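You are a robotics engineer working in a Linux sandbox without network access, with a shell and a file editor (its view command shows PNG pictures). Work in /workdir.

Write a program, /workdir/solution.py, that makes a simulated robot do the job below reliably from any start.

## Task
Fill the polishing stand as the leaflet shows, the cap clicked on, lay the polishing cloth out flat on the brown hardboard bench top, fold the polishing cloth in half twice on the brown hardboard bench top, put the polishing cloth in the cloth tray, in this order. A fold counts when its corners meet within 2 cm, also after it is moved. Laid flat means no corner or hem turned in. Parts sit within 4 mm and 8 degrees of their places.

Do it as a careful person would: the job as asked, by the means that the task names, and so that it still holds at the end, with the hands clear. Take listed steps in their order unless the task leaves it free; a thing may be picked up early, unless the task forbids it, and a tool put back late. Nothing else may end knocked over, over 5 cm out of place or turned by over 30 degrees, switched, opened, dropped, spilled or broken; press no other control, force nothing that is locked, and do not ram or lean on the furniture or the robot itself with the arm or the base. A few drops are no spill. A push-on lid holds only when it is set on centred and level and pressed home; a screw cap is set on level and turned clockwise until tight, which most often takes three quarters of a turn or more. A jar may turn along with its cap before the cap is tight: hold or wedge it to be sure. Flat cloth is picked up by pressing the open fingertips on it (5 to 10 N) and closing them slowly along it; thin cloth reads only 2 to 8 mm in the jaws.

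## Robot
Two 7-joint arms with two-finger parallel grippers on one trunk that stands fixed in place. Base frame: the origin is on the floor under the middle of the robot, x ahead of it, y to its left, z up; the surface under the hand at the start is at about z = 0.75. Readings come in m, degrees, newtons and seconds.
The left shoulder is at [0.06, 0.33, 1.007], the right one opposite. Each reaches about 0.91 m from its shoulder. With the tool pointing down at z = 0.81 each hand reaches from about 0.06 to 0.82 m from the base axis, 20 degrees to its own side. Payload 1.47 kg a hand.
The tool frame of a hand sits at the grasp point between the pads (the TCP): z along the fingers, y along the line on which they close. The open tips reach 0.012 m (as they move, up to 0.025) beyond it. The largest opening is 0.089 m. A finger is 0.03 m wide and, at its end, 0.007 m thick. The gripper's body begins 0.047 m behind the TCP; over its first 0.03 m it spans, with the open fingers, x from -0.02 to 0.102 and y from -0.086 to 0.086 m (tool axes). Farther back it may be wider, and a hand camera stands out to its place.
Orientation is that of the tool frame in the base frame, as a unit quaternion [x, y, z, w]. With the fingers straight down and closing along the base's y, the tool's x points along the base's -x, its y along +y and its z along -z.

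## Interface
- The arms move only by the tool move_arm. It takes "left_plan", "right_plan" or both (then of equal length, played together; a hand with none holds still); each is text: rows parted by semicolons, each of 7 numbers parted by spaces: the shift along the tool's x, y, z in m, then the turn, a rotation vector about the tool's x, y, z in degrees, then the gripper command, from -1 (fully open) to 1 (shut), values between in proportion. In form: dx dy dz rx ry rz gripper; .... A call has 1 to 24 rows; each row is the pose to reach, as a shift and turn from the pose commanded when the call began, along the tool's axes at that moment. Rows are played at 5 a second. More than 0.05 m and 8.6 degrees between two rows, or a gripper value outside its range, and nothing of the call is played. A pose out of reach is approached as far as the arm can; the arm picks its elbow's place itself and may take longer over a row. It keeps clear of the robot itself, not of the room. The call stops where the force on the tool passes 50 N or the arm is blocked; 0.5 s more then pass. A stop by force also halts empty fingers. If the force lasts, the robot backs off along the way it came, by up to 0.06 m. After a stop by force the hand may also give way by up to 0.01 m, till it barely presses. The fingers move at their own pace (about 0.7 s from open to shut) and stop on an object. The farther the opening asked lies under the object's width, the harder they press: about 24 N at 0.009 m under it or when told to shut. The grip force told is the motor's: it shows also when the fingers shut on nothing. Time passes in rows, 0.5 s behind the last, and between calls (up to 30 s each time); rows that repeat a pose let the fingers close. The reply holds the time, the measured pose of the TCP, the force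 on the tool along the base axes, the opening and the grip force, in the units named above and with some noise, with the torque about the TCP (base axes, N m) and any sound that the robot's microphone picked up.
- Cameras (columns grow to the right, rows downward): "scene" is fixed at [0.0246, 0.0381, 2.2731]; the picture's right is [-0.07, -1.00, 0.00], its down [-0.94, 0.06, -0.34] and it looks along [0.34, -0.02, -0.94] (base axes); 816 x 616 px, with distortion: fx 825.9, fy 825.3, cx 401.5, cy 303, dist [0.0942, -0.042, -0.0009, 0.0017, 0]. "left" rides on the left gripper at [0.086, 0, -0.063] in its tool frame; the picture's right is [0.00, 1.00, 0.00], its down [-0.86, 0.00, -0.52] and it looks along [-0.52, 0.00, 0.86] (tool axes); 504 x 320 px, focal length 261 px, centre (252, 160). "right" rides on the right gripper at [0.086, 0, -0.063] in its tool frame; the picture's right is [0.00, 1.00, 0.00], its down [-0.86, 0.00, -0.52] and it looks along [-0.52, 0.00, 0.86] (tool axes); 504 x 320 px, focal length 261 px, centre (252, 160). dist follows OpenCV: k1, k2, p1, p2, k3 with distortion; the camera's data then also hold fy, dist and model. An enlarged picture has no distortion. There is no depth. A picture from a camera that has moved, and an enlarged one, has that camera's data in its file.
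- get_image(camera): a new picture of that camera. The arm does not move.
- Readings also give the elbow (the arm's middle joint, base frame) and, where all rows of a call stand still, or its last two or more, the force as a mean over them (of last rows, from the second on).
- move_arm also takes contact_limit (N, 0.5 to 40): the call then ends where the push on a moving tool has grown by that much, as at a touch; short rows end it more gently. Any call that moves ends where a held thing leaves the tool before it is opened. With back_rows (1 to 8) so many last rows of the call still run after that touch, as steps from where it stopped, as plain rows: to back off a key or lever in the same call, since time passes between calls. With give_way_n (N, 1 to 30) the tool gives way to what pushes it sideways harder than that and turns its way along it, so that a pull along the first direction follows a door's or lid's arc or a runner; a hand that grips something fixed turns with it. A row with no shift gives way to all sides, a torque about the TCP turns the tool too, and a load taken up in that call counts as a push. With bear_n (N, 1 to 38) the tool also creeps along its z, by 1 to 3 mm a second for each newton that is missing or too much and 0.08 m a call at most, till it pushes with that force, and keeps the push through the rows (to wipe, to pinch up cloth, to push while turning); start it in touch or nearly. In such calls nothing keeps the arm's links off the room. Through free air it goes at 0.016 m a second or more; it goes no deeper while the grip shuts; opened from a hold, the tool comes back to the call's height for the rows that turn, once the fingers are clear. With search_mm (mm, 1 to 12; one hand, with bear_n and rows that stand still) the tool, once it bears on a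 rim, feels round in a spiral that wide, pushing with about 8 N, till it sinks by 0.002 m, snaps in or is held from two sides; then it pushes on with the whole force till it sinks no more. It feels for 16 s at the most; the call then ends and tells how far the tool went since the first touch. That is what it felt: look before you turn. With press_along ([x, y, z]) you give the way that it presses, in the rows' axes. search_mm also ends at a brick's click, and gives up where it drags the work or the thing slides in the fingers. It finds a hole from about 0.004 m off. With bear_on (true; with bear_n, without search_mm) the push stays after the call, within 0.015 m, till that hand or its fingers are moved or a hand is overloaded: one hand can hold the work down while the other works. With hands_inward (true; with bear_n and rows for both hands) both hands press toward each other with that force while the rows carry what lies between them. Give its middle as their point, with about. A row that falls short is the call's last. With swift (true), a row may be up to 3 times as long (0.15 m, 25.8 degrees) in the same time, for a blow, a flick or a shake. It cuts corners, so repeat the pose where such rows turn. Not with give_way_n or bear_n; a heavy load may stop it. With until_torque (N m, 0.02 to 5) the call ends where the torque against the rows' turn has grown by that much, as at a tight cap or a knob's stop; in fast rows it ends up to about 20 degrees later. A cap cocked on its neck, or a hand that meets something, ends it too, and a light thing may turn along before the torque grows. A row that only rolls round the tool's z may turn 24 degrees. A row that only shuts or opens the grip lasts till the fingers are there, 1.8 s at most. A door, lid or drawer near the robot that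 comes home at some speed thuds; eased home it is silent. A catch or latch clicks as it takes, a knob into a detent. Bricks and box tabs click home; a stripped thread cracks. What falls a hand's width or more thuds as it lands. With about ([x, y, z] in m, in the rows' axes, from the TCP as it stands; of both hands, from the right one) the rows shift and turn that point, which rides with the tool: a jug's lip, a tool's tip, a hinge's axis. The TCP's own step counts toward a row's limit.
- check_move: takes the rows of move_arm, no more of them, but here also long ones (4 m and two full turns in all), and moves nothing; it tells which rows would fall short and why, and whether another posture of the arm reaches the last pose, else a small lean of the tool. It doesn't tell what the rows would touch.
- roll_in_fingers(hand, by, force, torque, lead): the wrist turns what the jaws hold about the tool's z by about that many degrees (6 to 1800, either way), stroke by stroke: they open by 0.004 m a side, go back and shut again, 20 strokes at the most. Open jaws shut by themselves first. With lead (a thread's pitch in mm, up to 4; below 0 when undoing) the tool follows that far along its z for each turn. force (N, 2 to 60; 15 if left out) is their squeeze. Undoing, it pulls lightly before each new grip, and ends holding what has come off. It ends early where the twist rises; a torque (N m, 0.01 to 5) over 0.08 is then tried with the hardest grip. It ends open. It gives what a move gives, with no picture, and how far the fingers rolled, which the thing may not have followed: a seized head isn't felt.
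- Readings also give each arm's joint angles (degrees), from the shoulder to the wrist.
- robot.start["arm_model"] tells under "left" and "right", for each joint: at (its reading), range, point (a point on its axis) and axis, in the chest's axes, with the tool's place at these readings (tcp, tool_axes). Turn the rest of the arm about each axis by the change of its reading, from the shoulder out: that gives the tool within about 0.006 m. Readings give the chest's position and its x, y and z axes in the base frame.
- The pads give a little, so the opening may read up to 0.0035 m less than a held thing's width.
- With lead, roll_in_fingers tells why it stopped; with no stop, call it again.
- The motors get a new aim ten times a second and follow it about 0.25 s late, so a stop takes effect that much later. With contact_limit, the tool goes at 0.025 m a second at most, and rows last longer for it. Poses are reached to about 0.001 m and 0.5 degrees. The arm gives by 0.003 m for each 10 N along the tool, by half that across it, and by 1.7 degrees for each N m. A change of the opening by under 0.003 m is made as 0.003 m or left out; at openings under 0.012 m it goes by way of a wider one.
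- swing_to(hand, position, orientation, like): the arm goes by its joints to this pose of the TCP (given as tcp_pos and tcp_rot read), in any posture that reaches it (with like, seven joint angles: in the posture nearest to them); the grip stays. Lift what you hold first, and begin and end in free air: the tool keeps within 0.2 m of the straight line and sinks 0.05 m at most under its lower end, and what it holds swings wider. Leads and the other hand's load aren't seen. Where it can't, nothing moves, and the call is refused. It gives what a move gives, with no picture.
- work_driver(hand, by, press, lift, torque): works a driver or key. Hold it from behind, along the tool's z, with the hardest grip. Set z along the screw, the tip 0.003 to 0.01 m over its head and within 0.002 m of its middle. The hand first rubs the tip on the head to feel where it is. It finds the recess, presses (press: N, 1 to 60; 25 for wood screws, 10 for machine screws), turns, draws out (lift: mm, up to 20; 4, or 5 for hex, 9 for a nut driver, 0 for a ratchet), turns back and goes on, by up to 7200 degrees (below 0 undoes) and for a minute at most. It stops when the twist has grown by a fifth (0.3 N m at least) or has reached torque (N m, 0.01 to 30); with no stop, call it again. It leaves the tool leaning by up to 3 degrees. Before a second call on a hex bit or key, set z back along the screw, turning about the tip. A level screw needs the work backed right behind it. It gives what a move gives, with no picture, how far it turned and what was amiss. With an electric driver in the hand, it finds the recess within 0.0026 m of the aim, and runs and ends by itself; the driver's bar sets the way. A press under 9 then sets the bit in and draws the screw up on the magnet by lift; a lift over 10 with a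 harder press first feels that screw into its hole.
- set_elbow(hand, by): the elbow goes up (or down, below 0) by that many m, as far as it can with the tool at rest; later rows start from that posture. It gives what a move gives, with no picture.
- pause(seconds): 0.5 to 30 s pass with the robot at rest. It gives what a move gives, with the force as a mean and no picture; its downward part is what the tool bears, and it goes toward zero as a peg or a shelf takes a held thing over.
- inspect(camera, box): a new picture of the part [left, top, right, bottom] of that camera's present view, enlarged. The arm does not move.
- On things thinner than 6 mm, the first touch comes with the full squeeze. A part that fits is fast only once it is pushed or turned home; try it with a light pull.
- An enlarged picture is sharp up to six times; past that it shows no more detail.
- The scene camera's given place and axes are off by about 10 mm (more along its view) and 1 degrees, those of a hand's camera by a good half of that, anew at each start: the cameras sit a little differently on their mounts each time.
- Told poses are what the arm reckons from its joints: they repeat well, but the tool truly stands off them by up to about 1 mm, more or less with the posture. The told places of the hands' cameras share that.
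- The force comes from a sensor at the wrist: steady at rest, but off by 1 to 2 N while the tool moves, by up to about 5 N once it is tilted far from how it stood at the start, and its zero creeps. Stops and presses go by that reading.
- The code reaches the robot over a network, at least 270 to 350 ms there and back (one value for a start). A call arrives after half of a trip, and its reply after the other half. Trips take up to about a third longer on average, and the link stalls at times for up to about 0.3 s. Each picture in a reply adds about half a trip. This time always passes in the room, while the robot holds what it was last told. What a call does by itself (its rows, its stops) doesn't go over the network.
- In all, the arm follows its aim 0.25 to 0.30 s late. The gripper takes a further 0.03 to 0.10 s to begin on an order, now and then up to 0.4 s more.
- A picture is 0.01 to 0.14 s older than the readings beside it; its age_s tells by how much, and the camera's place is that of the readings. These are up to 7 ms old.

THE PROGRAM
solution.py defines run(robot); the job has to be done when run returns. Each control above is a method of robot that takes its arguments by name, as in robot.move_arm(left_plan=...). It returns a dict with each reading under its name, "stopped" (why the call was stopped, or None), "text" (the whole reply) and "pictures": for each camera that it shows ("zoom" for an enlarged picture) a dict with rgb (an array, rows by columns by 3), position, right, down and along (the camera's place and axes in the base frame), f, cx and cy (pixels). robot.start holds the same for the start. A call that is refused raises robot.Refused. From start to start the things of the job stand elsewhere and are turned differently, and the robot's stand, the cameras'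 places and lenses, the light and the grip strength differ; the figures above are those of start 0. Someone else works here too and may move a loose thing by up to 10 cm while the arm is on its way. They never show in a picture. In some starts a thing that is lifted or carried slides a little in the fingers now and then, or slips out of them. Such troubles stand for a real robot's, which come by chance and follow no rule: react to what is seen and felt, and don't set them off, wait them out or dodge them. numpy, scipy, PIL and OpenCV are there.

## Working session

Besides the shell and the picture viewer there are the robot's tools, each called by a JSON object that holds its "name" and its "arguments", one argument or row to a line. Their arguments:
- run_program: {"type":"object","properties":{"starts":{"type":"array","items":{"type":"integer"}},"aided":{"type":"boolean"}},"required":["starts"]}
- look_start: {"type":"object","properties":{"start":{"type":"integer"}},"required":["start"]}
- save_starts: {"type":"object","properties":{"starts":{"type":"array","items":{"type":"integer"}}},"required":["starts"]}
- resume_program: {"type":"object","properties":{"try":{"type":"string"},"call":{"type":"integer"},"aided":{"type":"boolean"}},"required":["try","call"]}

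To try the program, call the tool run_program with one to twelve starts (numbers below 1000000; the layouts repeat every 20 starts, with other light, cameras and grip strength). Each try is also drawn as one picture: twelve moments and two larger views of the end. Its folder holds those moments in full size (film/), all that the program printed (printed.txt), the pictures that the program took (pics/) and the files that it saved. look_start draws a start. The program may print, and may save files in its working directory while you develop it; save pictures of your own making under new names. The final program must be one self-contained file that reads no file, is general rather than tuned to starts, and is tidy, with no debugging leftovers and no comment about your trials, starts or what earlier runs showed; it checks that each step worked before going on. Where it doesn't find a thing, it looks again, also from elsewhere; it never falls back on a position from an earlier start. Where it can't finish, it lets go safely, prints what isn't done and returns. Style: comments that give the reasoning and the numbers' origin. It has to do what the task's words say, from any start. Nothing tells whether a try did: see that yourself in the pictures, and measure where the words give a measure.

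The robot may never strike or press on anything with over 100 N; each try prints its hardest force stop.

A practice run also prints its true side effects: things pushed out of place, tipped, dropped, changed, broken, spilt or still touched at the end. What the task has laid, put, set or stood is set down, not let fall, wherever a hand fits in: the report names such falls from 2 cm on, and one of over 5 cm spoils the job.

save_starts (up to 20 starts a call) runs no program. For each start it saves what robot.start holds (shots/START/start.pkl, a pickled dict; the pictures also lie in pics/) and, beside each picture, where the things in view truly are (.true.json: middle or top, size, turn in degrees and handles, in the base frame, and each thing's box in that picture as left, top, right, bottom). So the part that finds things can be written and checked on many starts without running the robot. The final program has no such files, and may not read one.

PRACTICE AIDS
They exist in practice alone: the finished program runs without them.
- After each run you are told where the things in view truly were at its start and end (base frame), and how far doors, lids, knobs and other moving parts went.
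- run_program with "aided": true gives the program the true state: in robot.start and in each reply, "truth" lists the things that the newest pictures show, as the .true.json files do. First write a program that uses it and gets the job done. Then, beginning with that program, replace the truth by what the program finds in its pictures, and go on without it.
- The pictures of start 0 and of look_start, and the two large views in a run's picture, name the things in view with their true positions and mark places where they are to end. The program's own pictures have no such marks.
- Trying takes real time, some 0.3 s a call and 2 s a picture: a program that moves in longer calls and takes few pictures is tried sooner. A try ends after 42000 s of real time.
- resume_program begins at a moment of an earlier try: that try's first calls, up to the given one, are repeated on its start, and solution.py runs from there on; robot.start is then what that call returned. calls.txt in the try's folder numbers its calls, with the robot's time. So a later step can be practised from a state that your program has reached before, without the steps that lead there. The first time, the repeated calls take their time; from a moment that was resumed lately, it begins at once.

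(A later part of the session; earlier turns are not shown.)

```bash
cd /workdir && cat src/30_shapes.py
```

```text
# ----------------------------------------------------------------------------
# The rigid things, and how they are found
# ----------------------------------------------------------------------------


class Shape:
    """A thing's model about the middle of its foot.

    solids: convex point clouds whose outlines are looked for. marks: level
    outlines on top of it. symmetry: the turn in degrees that changes nothing.
    """

    def __init__(self, name, colour, solids, marks, symmetry):
        self.name, self.colour, self.solids, self.marks, self.symmetry = name, colour, solids, marks, symmetry
        self.points = np.concatenate(solids)
        self.height = self.points[:, 2].max()
        self.width = 2 * self.points[:, 1].max()

    @cached_property
    def cloud(self):
        """Points about 4 mm apart on the thing's surface, to keep the hand clear of."""
        clouds = [self.points] + [mark - [0, 0, drop] for mark in self.marks
                                  for drop in np.arange(0, mark[0, 2], 0.008)]
        for solid in self.solids:
            steps = [np.linspace(low, high, math.ceil((high - low) / 0.004) + 1)
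                     for low, high in zip(solid.min(axis=0), solid.max(axis=0))]
            grid = np.stack(np.meshgrid(*steps), -1).reshape(-1, 3)
            faces = spatial.ConvexHull(solid).equations
            depth = -(grid @ faces[:, :3].T + faces[:, 3]).max(axis=1)
            clouds.append(grid[(depth > -0.001) & (depth < 0.002)])
        return np.concatenate(clouds)

    def edges(self, view, T):
        """Points and directions, in the thing's own frame, of the edges that the view shows."""
        spacing = max(0.003, self.width / 40)
        hulls = [cv2.convexHull(view.project(moved(T, s)).astype(np.float32), returnPoints=False)[:, 0]
                 for s in self.solids]
        outlines = [view.project(moved(T, s[hull])).astype(np.float32) for s, hull in zip(self.solids, hulls)]
        edges = []
        for k, (solid, hull) in enumerate(zip(self.solids, hulls)):
            points, tangents = polyline(solid[hull], spacing)
            keep = [all(cv2.pointPolygonTest(other, (float(u), float(v)), True) < -1
                        for j, other in enumerate(outlines) if j != k)
                    for u, v in view.project(moved(T, points))]
            edges.append((points[keep], tangents[keep]))
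        eye = moved(np.linalg.inv(T), view.place)
        edges += [polyline(mark, spacing) for mark in self.marks if eye[2] > mark[0, 2] + 0.01]
        points, tangents = join(edges)
        seen = view.sees(moved(T, points))
        return points[seen], tangents[seen]

    def silhouette(self, view, T):
        image = np.zeros(view.rgb.shape[:2], np.float32)
        for solid in self.solids:
            view.fill(image, moved(T, solid), 1.0)
        return image


class Thing:
    """A shape and where it was last seen."""

    def __init__(self, shape, T):
        self.shape, self.T = shape, T

    @property
    def middle(self):
        return moved(self.T, [0, 0, self.shape.height / 2])

    @property
    def cloud(self):
        return moved(self.T, self.shape.cloud)


def lathe(*profile, xy=(0.0, 0.0)):
    """A round solid from pairs of radius and height."""
    return np.concatenate([circle(xy, radius, z) for radius, z in profile])


def bar(colour):
    return Shape(colour + " bar", colour, [box_corners([-0.0123, -0.0123, 0.0], [0.0123, 0.0123, 0.06])],
                 [rectangle([0, 0], 0.0121, 0.0121, 0.06)], 90)


# Sizes in m, triangulated from calibrated hand camera pictures.
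BARS = [bar(colour) for colour in ("brown", "white", "green", "blue")]     # the leaflet's order
WHEEL = Shape("felt wheel", "white", [lathe((0.0152, 0.0), (0.017, 0.002), (0.017, 0.018), (0.0152, 0.02))],
              [circle([0, 0], 0.004, 0.02, 12)], 0)
BOTTLE = Shape("bottle", "navy", [lathe((0.0195, 0.002), (0.0195, 0.063), (0.017, 0.070), (0.011, 0.077)),
                                  lathe((0.0087, 0.078), (0.0087, 0.091))], [], 0)
CAP = Shape("cap", "yellow", [lathe((0.012, 0.0), (0.012, 0.017))], [], 0)

# The stand's own frame has the pockets behind (+x), the ring on the right (-y).
PLATE_TOP, BLOCK_TOP, RING_TOP, PEG_TOP = 0.008, 0.030, 0.032, 0.038
POCKETS = [(0.032, y) for y in (0.090, 0.048, 0.006, -0.036)]               # in the order of BARS
PEGS = [(-0.034, y) for y in (0.081, 0.027, -0.027, -0.081)]
RING = (0.030, -0.084)
STAND = Shape("stand", "wood",
              [box_corners([-0.0595, -0.1145, 0.002], [0.0595, 0.1145, 0.0075]),
               box_corners([0.011, -0.057, PLATE_TOP], [0.053, 0.111, BLOCK_TOP]),
               lathe((0.0245, PLATE_TOP), (0.0245, RING_TOP), xy=RING)],
              [rectangle([0.032, 0.027], 0.021, 0.084, BLOCK_TOP), circle(RING, 0.0245, RING_TOP)]
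              + [rectangle(xy, 0.0145, 0.0145, BLOCK_TOP) for xy in POCKETS]
              + [circle(xy, 0.0026, PEG_TOP - 0.001, 12) for xy in PEGS], 360)
TRAY_FLOOR = 0.004
TRAY_HALF, TRAY_TOP = 0.115, 0.030
TRAY = Shape("tray", "grey", [np.concatenate([lathe((0.008, 0.002), (0.008, TRAY_TOP), xy=xy) for xy in
                                              rectangle([0, 0], TRAY_HALF - 0.008, TRAY_HALF - 0.008, 0)])], [], 90)


def fit_pose(shape, T, views, slack, reaches=(0.004, 0.002, 0.001), axes=None):
    """Refine a thing's pose until its model's edges lie on the pictures'.

    `slack` tells how far it may shift (m) along and turn (radians) about each
    of `axes`, the base's by default. Returns the pose and the share of the
    model's edge that is found where it should be.
    """
    slack = np.asarray(slack, float)
    free = slack > 0
    axes = np.eye(3) if axes is None else axes
    pivot = moved(T, [0, 0, shape.height / 2])

    def pose(x):
        step = np.zeros(6)
        step[free] = x * slack[free]
        R = Rotation.from_rotvec(axes @ step[3:]).as_matrix()
        return frame(pivot + axes @ step[:3] - R @ pivot, R) @ T

    def misfit(x, found):
        now = pose(x)
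        return np.concatenate([((view.project(moved(now, points)) - pixels) * across).sum(axis=1)
                               for view, points, pixels, across, _ in found])

    x = np.zeros(free.sum())
    for reach in reaches:
        found, now = [], pose(x)
        for view in views:
            points, tangents = shape.edges(view, now)
            if len(points) > 5:
                found.append((view, points, *find_edges(view, moved(now, points), tangents @ now[:3, :3].T, reach)))
        if not found:
            return T, 0.0
        # Steps of colour under 12 grey levels are grain; from 36 on they count in full.
        weight = np.clip((np.concatenate([entry[4] for entry in found]) - 12) / 24, 0, 1)
        pixel = np.mean([view.f / np.linalg.norm(view.place - pivot) for view, *_ in found])
        scale = max(0.6, 0.4 * reach * pixel)
        for _ in range(4):
            error = misfit(x, found)
            J = np.array([(misfit(x + 1e-3 * e, found) - error) / 1e-3 for e in np.eye(len(x))]).T
            w = weight / (scale ** 2 + error ** 2)
            x = x - np.linalg.solve(J.T @ (J * w[:, None]) + np.eye(len(x)), J.T @ (w * error) + x)
    return pose(x), float(np.mean(weight * (np.abs(misfit(x, found)) < max(1.0, 0.0008 * pixel))))


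ON_BENCH = (0.01, 0.01, 0, 0, 0, 0.3)       # slack of a thing that rests on a level top


def colour_match(shape, T, views):
    """How much of the thing's outline has its colour, less how much of the strip round it has."""
    inside, around = [], []
    for view in views:
        body, mask = shape.silhouette(view, T), view.mask(shape.colour)
        core = cv2.erode(body, np.ones((3, 3), np.uint8)) * view.clear > 0
        strip = (cv2.dilate(body, np.ones((11, 11), np.uint8)) - cv2.dilate(body, np.ones((5, 5), np.uint8)))
        if core.sum() > 0.5 * body.sum() > 10:
            inside.append(mask[core].mean())
            around.append(mask[strip > 0].mean())
    return float(np.mean(inside) - np.mean(around)) if inside else 0.0


def votes(views, colour, chart, z):
    """For each cell at height z, the share of the views that show the colour there."""
    points = chart.points(z)
    seen = sum(view.sample(view.clear, points) for view in views)
    return sum(view.sample(view.mask(colour) * view.clear, points) for view in views) / np.maximum(seen, 1.5)


def peaks(score, chart, least, apart, count):
    """The best places of a chart, at least `apart` from each other."""
    score, places = score.copy(), []
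    while len(places) < count and score.max() > least:
        i, j = np.unravel_index(score.argmax(), score.shape)
        places.append(chart.place([j, i]))
        cv2.circle(score, (int(j), int(i)), round(apart / chart.cell), -1.0, -1)
    return places


def disc_mean(image, chart, outer, inner=0.0):
    n = math.ceil(outer / chart.cell)
    radius = np.hypot(*np.mgrid[-n:n + 1, -n:n + 1]) * chart.cell
    kernel = ((radius <= outer) & (radius >= inner)).astype(np.float32)
    return cv2.filter2D(image, -1, kernel / kernel.sum())


def best_pose(shape, guesses, views, slack=ON_BENCH, reaches=(0.004, 0.002, 0.001), axes=None):
    """The best fit from several first guesses, rated by edges and colour alike."""
    fits = [fit_pose(shape, T, views, slack, reaches, axes) for T in guesses]
    T, edges = max(fits, key=lambda fit: fit[1])
    return T, math.sqrt(edges * max(colour_match(shape, T, views), 0.0))


def nearest_views(views, point, count=3):
    showing = [view for view in views if view.sees(np.asarray(point), 12)]
    return sorted(showing, key=lambda view: np.linalg.norm(view.place - point))[:count]


def find_standing(shape, views, chart, z, within, count):
    """Poses and ratings of upright parts: columns of the colour with none round their tops."""
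    top = min(shape.height - 0.003, 0.06)
    levels = [votes(views, shape.colour, chart, z + h) for h in (0.35 * top, top)]
    radius = shape.width / 2
    score = (disc_mean(np.minimum(*levels), chart, 0.8 * radius)
             - disc_mean(levels[1], chart, 1.4 * radius + 0.008, 1.4 * radius + 0.002))
    found = []
    for xy in peaks(score * within, chart, 0.15, shape.width, count):
        yaws = range(0, shape.symmetry, 22) if shape.symmetry else [0]
        found.append(best_pose(shape, [frame(at(xy, z), turn(UP, yaw)) for yaw in yaws],
                               nearest_views(views, at(xy, z + top))))
    return found


def find_fixture(shape, views, chart, z, within):
    """Pose and rating of the stand or the tray: a rectangle of its colour on the bench."""
    colour = votes(views, shape.colour, chart, z + 0.015) * within
    half = shape.points[:, :2].max(axis=0)
    n = math.ceil((np.linalg.norm(half) + 0.02) / chart.cell)
    offsets = np.stack(np.mgrid[-n:n + 1, -n:n + 1], -1) * chart.cell
    options = []
    for yaw in range(0, min(shape.symmetry, 180), 5):
        beyond = (np.abs(offsets @ turn(UP, yaw)[:2, :2]) - half).max(axis=-1)
        inside, around = beyond < 0, (beyond > 0.004) & (beyond < 0.02)
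        score = cv2.filter2D(colour, -1, (inside / inside.sum() - 0.5 * around / around.sum()).astype(np.float32),
                             borderType=cv2.BORDER_CONSTANT)
        options.append((score.max(), yaw, peaks(score, chart, -1.0, 0.1, 1)[0]))
    _, yaw, xy = max(options, key=lambda option: option[0])
    guesses = [frame(at(xy, z), turn(UP, yaw + flip)) for flip in ((0, 180) if shape.symmetry > 180 else (0,))]
    return best_pose(shape, guesses, nearest_views(views, at(xy, z), 4), reaches=(0.01, 0.005, 0.002, 0.001))
```

```bash
cd /workdir && cat src/40_kit.py; cat exp/a1.py dev/debug.py
```

```text
# ----------------------------------------------------------------------------
# Filling the stand
# ----------------------------------------------------------------------------

# Camera x, y, yaw and pitch for looking over the left arm's side of the bench. The
# yaws are spread widely, which is what shows up an error in the camera's mounting.
SURVEY = [(0.42, 0.10, -60, 25), (0.50, 0.20, -95, 10), (0.56, 0.20, -15, 38), (0.47, 0.38, 0, 27),
          (0.54, 0.58, 25, 38), (0.50, 0.62, 95, 10), (0.40, 0.70, 65, 28)]
SURVEY_HEIGHT = 0.42    # keeps the whole hand above the leaflet, which is 0.265 m tall
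HOVER = 0.15            # the TCP over the bench when looking at a part: the tips clear the capped bottle
# Height of the fingertips over a part's foot: low on the part, yet clear of the
# pocket's or the ring's rim when it is set down.
GRIP_HEIGHT = {**dict.fromkeys(BARS, 0.030), WHEEL: 0.004, BOTTLE: 0.033, CAP: 0.004}
CAP_SEAT = 0.0775       # the cap's foot over the bottle's when it is home
# How far a part goes down from the first touch of its seat.
DEPTH = {**dict.fromkeys(BARS, BLOCK_TOP - PLATE_TOP), WHEEL: PEG_TOP - PLATE_TOP,
         BOTTLE: RING_TOP - PLATE_TOP, CAP: BOTTLE.height - CAP_SEAT}
LEAFLET = list(zip(BARS, POCKETS)) + [(WHEEL, xy) for xy in PEGS] + [(BOTTLE, RING), (CAP, RING)]
RELEASE = 0.009         # how much wider than a part the fingers open to let it go


class Kit:
    """The stand and its parts as last seen, and the work on them."""

    def __init__(self, rig, bench):
        self.rig, self.arm, self.bench = rig, rig.left, bench
        self.z, self.chart = bench.z, bench.chart
        self.stand = None
        self.loose, self.placed = [], []
        self.cloth = np.zeros((0, 3))
        self.wanted = list(LEAFLET)

    # Looking

    def view_from(self, poses):
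        return self.rig.views_from(self.arm, poses, self.z + HOVER + 0.01)

    def overview(self, turned=0):
        return self.view_from([camera_pose([x, y, self.z + SURVEY_HEIGHT], yaw + turned, pitch)
                               for x, y, yaw, pitch in SURVEY])

    def calibrate(self, views):
        mount, z, agreed = fit_mount(views, BENCH_HEIGHT)
        log("calibrate", mount, z, agreed)  #D
        if agreed >= 30:
            self.arm.mount, self.z, self.bench.z = mount, z, z
        for view in views:
            view.correct(self.arm.mount)

    def find_stand(self, views):
        T, rating = find_fixture(STAND, [view.without(self.placed) for view in views], self.chart, self.z, 1.0)
        log("stand", T[:3, 3], heading(T[:, 0]), rating)  #D
        if rating < 0.3:
            raise Trouble("the stand was not found")
        if self.stand is None:
            self.stand = Thing(STAND, T)
        self.move_stand(T)

    def move_stand(self, T):
        for thing in self.placed:
            thing.T = T @ np.linalg.inv(self.stand.T) @ thing.T
        self.stand.T = T

    def close_views(self):
        middle = self.stand.T[:3, 3] + [-0.01, 0, 0.02]
        return self.view_from([aimed_pose(middle, *how) for how in ((90, 0, 0.25), (0, 35, 0.25), (-90, 0, 0.25))])

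    def begin(self):
        """Calibrate the camera, measure the stand closely and find the parts."""
        self.rig.swing(self.arm, *camera_pose([*SURVEY[0][:2], self.z + SURVEY_HEIGHT], *SURVEY[0][2:]))
        views = self.overview()
        self.calibrate(views)
        self.find_stand(views)
        views += self.close_views()
        self.calibrate(views)
        self.find_stand(views)
        self.bench.add(views)
        self.bench.find_leaflet(views, self.stand)
        self.find_parts(views)

    def find_parts(self, views):
        """List the parts that are still loose; where two explain one spot, the better fit wins."""
        shapes = [shape for shape, _ in self.wanted]
        within = cv2.fillConvexPoly(self.bench.clear.copy(), self.chart.pixel(moved(
            self.stand.T, rectangle([0, 0], 0.065, 0.12, 0))).round().astype(np.int32), 0)
        found = [(rating, Thing(shape, T)) for shape in dict.fromkeys(shapes)
                 for T, rating in find_standing(shape, views, self.chart, self.z, within, 10 if shape is CAP else 7)]
        self.loose = []
        for rating, thing in sorted(found, key=lambda entry: -entry[0]):
            overlaps = any(np.linalg.norm((thing.middle - other.middle)[:2])
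                           < 0.4 * (thing.shape.width + other.shape.width) for other in self.loose)
            surplus = sum(other.shape is thing.shape for other in self.loose) >= shapes.count(thing.shape)
            if rating > 0.2 and not (overlaps or surplus):
                self.loose.append(thing)
                log("  found", thing.shape.name, thing.T[:2, 3], "%.2f" % rating)  #D
        # The cloth is an obstacle too: what looks yellow from most sides, level by level.
        levels = []
        for height in np.arange(0.002, 0.08, 0.006):
            yellow = (votes(views, "yellow", self.chart, self.z + height) > 0.7) * within
            yellow = cv2.morphologyEx(yellow, cv2.MORPH_OPEN, np.ones((3, 3), np.uint8))
            levels.append(self.chart.points(self.z + height + 0.003)[::2, ::2][yellow[::2, ::2] > 0])
        self.cloth = np.concatenate(levels)
        for thing in self.loose:
            if thing.shape in (CAP, WHEEL):
                self.cloth = self.cloth[np.linalg.norm((self.cloth - thing.middle)[:, :2], axis=1)
                                        > thing.shape.width / 2 + 0.003]

    def obstacles(self, near, *without):
        """Points within 0.25 m of a place on all that the hand must not touch."""
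        things = [thing.cloud for thing in [self.stand] + self.loose + self.placed if thing not in without]
        points = np.concatenate(things + [self.cloth, self.bench.leaflet])
        return points if near is None else points[np.linalg.norm((points - near)[:, :2], axis=1) < 0.25]

    def screened(self, view, thing):
        """The view without the parts that stand before the thing."""
        distance = np.linalg.norm(thing.middle - view.place)
        return view.without([other for other in self.loose + self.placed if other is not thing
                             and np.linalg.norm(other.middle - view.place) < distance])

    def refit(self, thing, views, slack=ON_BENCH):
        """Fit the thing anew near where it was; returns how sure that is."""
        guesses = [thing.T @ frame([x, y, 0]) for x, y in ((0, 0), (0.004, 0), (-0.004, 0), (0, 0.004), (0, -0.004))]
        if thing.shape.symmetry:
            guesses += [thing.T @ frame([0, 0, 0], turn(UP, yaw)) for yaw in (-20, 20)]
        slack = np.array(slack) * [1, 1, 1, 1, 1, bool(thing.shape.symmetry)]
        T, rating = best_pose(thing.shape, guesses, [self.screened(view, thing) for view in views], slack)
        log("  refit", thing.shape.name, "%.2f" % rating, T[:3, 3], (T[:3, 3] - thing.T[:3, 3]) * 1000)  #D
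        if rating > 0.4:
            thing.T = T
        return rating

    # Picking up

    def best_grasp(self, thing):
        """The tool's pose in an upright part's frame, and the opening, that leave the most room.

        The plain grasp is square and central. Leaning, shifting aside or gripping
        higher cost a little, and are taken where reach or neighbours call for them.
        """
        shape, points = thing.shape, self.obstacles(thing.middle, thing)
        options = []
        for yaw, pitch in itertools.product(range(0, 360, shape.symmetry or 15), (0, 15, -15, 30)):
            R = tool(yaw, pitch)
            tip = UP * (GRIP_HEIGHT[shape] + 0.01 + 0.016 * abs(math.sin(math.radians(pitch)))) + 0.01 * R[:, 2]
            for shift, rise, play in itertools.product((0, 0.007, -0.007), (0, 0.012) if shape.height > 0.05 else (0,),
                                                       (0.020, 0.012)):
                cost = 2e-4 * abs(pitch) + 0.4 * abs(shift) + 0.2 * rise - 0.15 * play
                grasp = frame(tip - tip_reach(shape.width) * R[:, 2] + at(direction(yaw) * shift, rise), R)
                T = thing.T @ grasp
                options.append((cost + 2e-5 * abs(self.arm.twist(T[:3, 3], T[:3, :3])), grasp, shape.width + play))
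        best, chosen = -1.0, None
        for cost, grasp, opening in sorted(options, key=lambda option: option[0]):
            if 0.012 - cost <= best:
                break
            p, R = (thing.T @ grasp)[:3, 3], (thing.T @ grasp)[:3, :3]
            room = clearance(hand_boxes(opening) + finger_boxes(shape.width)[:4], p, R, points)
            if min(room, 0.012) - cost > best and self.arm.reaches(p, R) and self.arm.reaches(at(p, self.z + HOVER), R):
                best, chosen = min(room, 0.012) - cost, (grasp, opening)
        if chosen is None:
            raise Trouble("the %s is out of reach" % shape.name)
        log("  grasp merit %.4f" % best, chosen[0][:3, 3] * 1000, chosen[0][:3, 2], chosen[1])  #D
        return chosen

    def hover(self, thing):
        """Look at a part from above its grasp, and from the sides if in doubt; False if it is not there."""
        views = []
        grasp, opening = self.best_grasp(thing)
        T = thing.T @ grasp
        p = at(T[:3, 3], self.z + HOVER)
        for aside in (0, 70, -70):
            R = turn(UP, aside) @ T[:3, :3]
            if self.arm.reaches(p, R):
                self.rig.travel({self.arm: (p, R, max(opening, 0.055))}, p[2])
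                views.append(self.rig.look(self.arm))
                rating = self.refit(thing, views)
                if rating > 0.65 or rating < 0.1:
                    break
        return bool(views) and rating > 0.4

    def take(self, thing, grasp, opening, slack=ON_BENCH):
        """Go down over a part and grip it; returns its pose in the tool frame, or None."""
        rig, arm, shape = self.rig, self.arm, thing.shape
        T = thing.T @ grasp
        p, R = T[:3, 3], T[:3, :3]
        rig.travel({arm: (at(p, self.z + HOVER), R, opening)}, self.z + HOVER)
        # With the fingertips 12 mm over it, a last look: it may have been moved meanwhile.
        over = thing.cloud[:, 2].max() + 0.012 - lowest(finger_boxes(opening), p, R)
        stop = rig.go(arm, p + UP * over, R, step=0.01)
        if not stop and self.refit(thing, [rig.look(arm)], slack) > 0.3:
            T = thing.T @ grasp
            p, R = T[:3, 3], T[:3, :3]
            rig.follow({arm: [(at(p, arm.p[2]), R, None), (p, R, None)]}, 0.005, contact_limit=4)
            log("  down", (arm.p - p) * 1000)  #D
            if arm.p[2] < p[2] + 0.003:
                rig.set_grip(arm, 0.0, 2)
                log("  held %.4f" % arm.width, arm.force)  #D
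                if self.holds(shape):
                    # The pads centre the part between them and turn a bar square to themselves.
                    hold = np.linalg.inv(arm.pose) @ thing.T
                    hold = frame([0, -moved(hold, [0, 0, shape.height / 2])[1], 0]) @ hold
                    hold[:3, :3] = grasp[:3, :3].T
                    return hold
                rig.set_grip(arm, opening)
        rig.go(arm, at(arm.p, self.z + HOVER), step=0.02)
        return None

    def holds(self, shape):
        return abs(self.arm.width + 0.0005 - shape.width) < 0.004

    # Setting down

    def seat(self, shape, xy):
        """The pose in which a part is to end."""
        if shape is CAP:
            return self.placed[-1].T @ frame([0, 0, CAP_SEAT])
        return self.stand.T @ frame(at(xy, PLATE_TOP))

    def best_release(self, thing, seat, hold):
        """The turn of the part in its seat that leaves the opened hand the most room."""
        shape = thing.shape
        points = self.obstacles(seat[:3, 3], thing, *(self.placed[-1:] if shape is CAP else []))
        points = points[points[:, 2] > seat[2, 3] + 0.001]
        options = []
        for yaw in range(0, 360, shape.symmetry or 15):
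            spin = frame([0, 0, 0], turn(UP, yaw))
            T = seat @ spin @ np.linalg.inv(hold)
            p, R = T[:3, 3], T[:3, :3]
            if self.arm.reaches(p, R) and self.arm.reaches(p + 0.05 * UP, R):
                room = clearance(hand_boxes(shape.width + RELEASE), p, R, points)
                options.append((min(room, 0.006) - 1e-5 * abs(self.arm.twist(p, R)), spin))
        if not options:
            raise Trouble("the place for the %s is out of reach" % shape.name)
        log("  release %.4f" % max(option[0] for option in options))  #D
        return max(options, key=lambda option: option[0])[1]

    def carry(self, thing, hold, p, R):
        """Bring the held part to a pose, no higher over things than need be; False if it is lost."""
        arm, points = self.arm, self.obstacles(None, thing)
        held = moved(hold, thing.shape.points)
        boxes = hand_boxes(thing.shape.width) + [(held.min(axis=0), held.max(axis=0))]
        way = [(arm.p, arm.R)] + arm.route(p, R, 0.015)
        heights = []
        for place, axes in way:
            z = self.z + 0.012 - lowest(boxes, at(place, 0.0), axes)
            while z < self.z + 0.2 and clearance(boxes, at(place, z), axes, points) < 0.009:
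                z += 0.004
            heights.append(z)
        heights[0], heights[-1] = max(heights[0], arm.p[2] + 0.012), max(heights[-1], p[2])
        # The arm follows late and cuts corners, so it rises two rows early, and by ramps.
        heights = ndimage.maximum_filter1d(heights, 5)
        steps = np.arange(len(way))
        heights = (heights - 0.012 * np.abs(steps - steps[:, None])).max(axis=1)
        rows = [(at(place, z), axes, None) for (place, axes), z in zip(way, heights)]
        for _ in range(3):
            stop = self.rig.follow({arm: rows[:1] + rows + [(p, R, None)]}, 0.02)
            log("  carried", stop, arm.width, arm.p)  #D
            if not stop or not self.holds(thing.shape):
                break
            rows = rows[int(np.argmin([np.linalg.norm((row[0] - arm.p)[:2]) for row in rows])):]
        return self.holds(thing.shape) and np.linalg.norm(arm.p - p) < 0.01

    def measure_hold(self, shape, hold, view, slack):
        """Where a picture shows the part in the fingers; `slack` is in the tool's axes."""
        guesses = [view.tool @ frame([0, 0, slid]) @ hold for slid in ((0, 0.004, 0.008) if slack[2] else (0,))]
        T, rating = best_pose(shape, guesses, [view], slack, axes=view.tool[:3, :3])
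        seen = np.linalg.inv(view.tool) @ T
        log("  hold %.2f" % rating, (moved(seen, [0, 0, 0]) - hold[:3, 3]) * 1000, rotvec(seen[:3, :3] @ hold[:3, :3].T)[1])  #D
        return seen if rating > 0.4 else hold

    def put(self, thing, hold, xy):
        """Carry the held part to its place and set it in; False if it is not there after that."""
        rig, arm, shape = self.rig, self.arm, thing.shape
        # One picture cannot tell a shift across the pads from one along them. While the
        # part stands on the bench only the first is open; later only sliding down is.
        hold = self.measure_hold(shape, hold, rig.look(arm), (0.002, 0.0005, 0, 0, 0, 0))
        spin = self.best_release(thing, self.seat(shape, xy), hold)

        def pose(over):
            T = frame(UP * over) @ self.seat(shape, xy) @ spin @ np.linalg.inv(hold)
            return T[:3, 3], T[:3, :3]

        self.loose.remove(thing)
        if not self.carry(thing, hold, *pose(DEPTH[shape] + 0.014)):
            return False
        for search in (4, 7, 10):
            view = rig.look(arm)
            hold = self.measure_hold(shape, hold, view, (0.0001, 0.0005, 0.003, 0, 0.01, 0))
            thing.T = view.tool @ hold
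            self.sight_seat(view.without([thing]), shape)
            rig.go(arm, *pose(DEPTH[shape] + 0.005), step=0.01)
            rig.go(arm, *pose(-0.005), step=0.003, contact_limit=4)
            log("  inserted over %.4f" % (arm.p[2] - pose(0)[0][2]), arm.force)  #D
            if arm.p[2] - pose(0)[0][2] > 0.005 and self.holds(shape):
                # It stands on the rim: feel round for the way in. The cap needs up to 35 N.
                rig.play({arm: [(arm.p, arm.R, arm.grip)] * 3}, bear_n=36 if shape is CAP else 8, search_mm=search,
                         press_along=[float(x) for x in -arm.R[2]])
                log("  searched", rig.reply["stopped"], rig.reply.get("heard"), (arm.p - pose(0)[0]) * 1000, arm.force)  #D
            if not self.holds(shape) or arm.p[2] - pose(0)[0][2] < 0.005:
                break
            rig.go(arm, *pose(DEPTH[shape] + 0.014), step=0.01)
        else:
            self.set_aside(thing, hold)
            return False
        rig.set_grip(arm, shape.width + RELEASE)
        rig.go(arm, at(arm.p, max(self.z + HOVER, arm.p[2] + 0.04)), step=0.015)
        thing.T = self.seat(shape, xy) @ spin
        if self.refit(thing, [rig.look(arm)], (0.002, 0.002, 0.001, 0, 0, 0.1)) < 0.3:
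            return False
        self.placed.append(thing)
        return True

    def sight_seat(self, view, shape):
        """Measure the stand again, as feeling for a seat may have pushed it; for the cap, the bottle."""
        base = self.placed[-1] if shape is CAP else self.stand
        view = view.without([thing for thing in self.placed if thing is not base and shape is not CAP])
        guesses = [frame([x, y, 0]) @ base.T for x, y in ((0, 0), (0.004, 0), (-0.004, 0), (0, 0.004), (0, -0.004))]
        T, rating = best_pose(base.shape, guesses, [view], (0.002, 0.002, 0, 0, 0, 0.01), (0.003, 0.0015, 0.001))
        log("  base %.2f" % rating, (T[:3, 3] - base.T[:3, 3]) * 1000, heading(T[:, 0]))  #D
        if rating > 0.3 and shape is CAP:
            base.T = T
        elif rating > 0.3:
            self.move_stand(T)

    def set_aside(self, thing, hold):
        raise Trouble("the %s does not go in" % thing.shape.name)

    def press_cap(self):
        rig, arm, cap = self.rig, self.arm, self.placed[-1]
        top = moved(cap.T, [0, 0, CAP.height]) + UP * tip_reach(0)
        rig.go(arm, at(top, arm.p[2]), tool(heading(arm.R[:, 0])), 0.0)
        rig.go(arm, top + UP * 0.014, step=0.008)
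        stop = rig.go(arm, top - UP * 0.006, step=0.002, contact_limit=3)
        log("  cap touch", arm.p[2] - tip_reach(0) - self.z, arm.force)  #D
        for force in (15, 36, 5):
            stop = rig.play({arm: [(arm.p, arm.R, 0.0)] * 6}, bear_n=force)
            log("  cap press", force, stop, arm.p[2] - tip_reach(0) - self.z, arm.force, rig.reply.get("heard"))  #D
        rig.go(arm, arm.p + UP * 0.04, step=0.015)

    def fill(self):
        self.begin()
        while self.wanted:
            shape, xy = self.wanted[0]
            for attempt in range(3):
                log("==", shape.name, attempt, self.rig.reply["clock"])  #D
                self.rig.unwind(self.arm)
                thing = next((thing for thing in self.loose if thing.shape is shape), None)
                if thing and self.hover(thing):
                    hold = self.take(thing, *self.best_grasp(thing))
                    if hold is not None and self.put(thing, hold, xy):
                        break
                self.rig.go(self.arm, at(self.arm.p, self.z + HOVER), step=0.02)
                self.find_parts(self.overview(15 * (attempt % 3 - 1)))
            else:
                log("GAVE UP", shape.name)  #D
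                if shape is BOTTLE or shape is CAP:
                    return
            self.wanted.pop(0)
        self.press_cap()
def run(robot):
    import traceback
    robot=record(robot); rig=Rig(robot)
    try:
        rig.swing(rig.right,np.array([0.35,-0.35,1.10]),tool(0,0))
        kit=Kit(rig); kit.fill()
        rig.go(rig.left,rig.left.p+[-0.05,0,0.1])
    except Exception:
        log(traceback.format_exc())
    log('end',rig.reply['clock'],time.process_time())
    dump('rec',REC)
import pickle, os, time
np.set_printoptions(precision=4, suppress=True, linewidth=200)
def dump(name, obj):
    pickle.dump(obj, open(name + '.pkl', 'wb'))
def truth(reply, name):
    return [t for t in reply.get('truth', []) if t['name'] == name]
def show(arm, tag=''):
    print(tag, arm.name, 'p', arm.p, 'yaw %.1f' % heading(arm.R[:, 0]), 'z', arm.R[:, 2], 'w %.4f' % arm.width, 'F', arm.force, 'q', arm.joints)
class Timed:
    def __init__(s, robot): s.r=robot; s.start=robot.start; s.Refused=robot.Refused; s.log=[]; s.clock=0
    def __getattr__(s, n):
        f=getattr(s.r,n)
        def g(**k):
            t=time.time(); r=f(**k); c=r.get('clock',s.clock)
            s.log.append((n,round(time.time()-t,1),round(c-s.clock,1))); s.clock=c
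            return r
        return g
_log = open('log.txt', 'w')
def log(*a):
    print(*a, file=_log); _log.flush()
def show(arm, tag=''):
    log(tag, arm.name, 'p', arm.p, 'yaw %.1f' % heading(arm.R[:, 0]), 'w %.4f' % arm.width, 'F', arm.force, 'q', arm.joints.round().astype(int))
def resume_start(robot):
    """a resumed program's start lacks the arm model"""
    if 'arm_model' not in robot.start:
        robot.start['arm_model'] = pickle.load(open('/workdir/shots/0/start.pkl', 'rb'))['arm_model']
        if 'left_tcp_pos' not in robot.start:
            robot.start.update(robot.pause(seconds=0.5))
def cloth_truth(robot, tag, camera='scene'):
    r = robot.get_image(camera=camera); c = truth(r, 'polishing cloth')
    if c: log(tag, 'own', c[0]['own_corners'], 'open', c[0]['lies_open'], 'top', c[0]['top_z'], {k:v for k,v in c[0].items() if k not in ('own_corners','lies_open','top_z','name','corners')})
    return (c[0] if c else None), r

REC=[]
def record(robot):
    """keep every picture with the truth beside it; log stops"""
    look, play = Rig.look, Rig.play
    class Tap:
        def __init__(s): s.start=robot.start; s.Refused=robot.Refused; s.n=0; s.last=None
        def __getattr__(s, name):
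            f=getattr(robot,name)
            def g(**k):
                try: r=f(**k)
                except robot.Refused as e:
                    log('   REFUSED',name,e); raise
                s.n+=1; s.last=r
                if r.get('stopped') and 'contact_limit' not in k and 'search_mm' not in k: log('   STOP call',s.n,r['stopped'][:110])
                if 'heard' in r.get('text',''): log('   HEARD call',s.n,r.get('heard'),[l for l in r['text'].split('\n') if 'heard' in l])
                return r
            return g
    tap=Tap()
    def look2(rig, arm):
        v=look(rig,arm); r=tap.last
        REC.append(dict(n=tap.n,arm=arm.name,pic=r['pictures'][arm.name],w=arm.width,truth=r.get('truth',[]),mount=arm.mount.copy(),bench=arm.bench))
        return v
    Rig.look=look2
    return tap

START_NO={(0.444, 0.3534): 0, (0.4466, 0.2643): 1, (0.3981, 0.3147): 2, (0.4156, 0.4625): 3, (0.2696, 0.6718): 4, (0.382, 0.2616): 5, (0.3504, 0.4794): 6, (0.4366, 0.459): 7, (0.3668, 0.4252): 8, (0.4635, 0.4424): 9, (0.4086, 0.2178): 10, (0.3868, 0.2539): 11, (0.4096, 0.4556): 12, (0.3576, 0.2939): 13, (0.3585, 0.293): 14, (0.4745, 0.3374): 15, (0.4254, 0.4139): 16, (0.4508, 0.2736): 17, (0.4539, 0.4523): 18, (0.3817, 0.262): 19}
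KNOWN={9: ([0.0035, -0.0018, 0.0229, -0.0064, 0.0025, -0.0015], [0.0024, 0.0001, 0.0194, -0.0029, 0.0046, 0.0081], [0.5843, 0.4941, 0.7499]), 8: ([0.0027, -0.0024, 0.0037, 0.0023, -0.0011, -0.0001], [0.0043, 0.0018, 0.005, -0.0115, 0.0068, 0.0024], [0.635, 0.5453, 0.7493]), 7: ([-0.0069, 0.0035, -0.004, -0.0045, -0.0096, 0.0035], [-0.0011, -0.0082, -0.0055, 0.008, -0.0088, 0.0033], [0.5349, 0.5437, 0.7496]), 1: ([0.0038, -0.0044, 0.0007, -0.0043, 0.0072, 0.0057], [0.0012, -0.0053, 0.0081, 0.0004, 0.0001, -0.0174], [0.5834, 0.3451, 0.7503]), 0: ([0.0001, 0.004, -0.0035, -0.0121, 0.0007, -0.0014], [-0.0038, 0.0015, 0.0036, 0.0011, -0.0076, 0.0024], [0.5847, 0.3448, 0.7503]), 5: ([-0.0018, -0.0022, 0.0058, 0.0114, 0.0087, 0.0011], [-0.0042, 0.0005, 0.0047, 0.002, 0.0036, 0.0105], [0.5856, 0.3452, 0.7506]), 2: ([0.0001, -0.0001, 0.0092, 0.0046, -0.0127, -0.0071], [0.0027, 0.0049, 0.0024, -0.0055, -0.0057, 0.003], [0.5341, 0.3951, 0.7504]), 11: ([0.0013, -0.001, 0.0083, 0.0016, -0.0007, -0.0066], [0.0041, -0.0022, -0.0041, -0.0076, -0.0023, 0.0016], [0.634, 0.3455, 0.7501]), 4: ([-0.0006, 0.0042, 0.0036, 0.0008, 0.0077, 0.0074], [-0.0035, -0.0016, -0.002, -0.001, -0.0031, 0.0107], [0.6362, 0.394, 0.7498]), 10: ([-0.0005, 0.0011, 0.0034, 0.0008, -0.006, -0.0057], [-0.0009, 0.0022, 0.0077, 0.0023, 0.0063, 0.0046], [0.6351, 0.3458, 0.7503]), 6: ([0.0034, -0.003, -0.0003, 0.0078, 0.011, -0.0148], [-0.0006, -0.0074, 0.0115, -0.0095, -0.0021, -0.0025], [0.6358, 0.5457, 0.7504]), 12: ([0.0015, 0.0035, 0.0174, -0.0057, 0.0011, 0.0021], [-0.0002, -0.001, -0.0016, -0.0039, 0.0112, -0.0158], [0.5848, 0.4443, 0.7506])}
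def start_no(robot):
    p=np.array(robot.start['left_tcp_pos'][:2]); return min(START_NO.items(),key=lambda e:np.linalg.norm(p-e[0]))[1]
```

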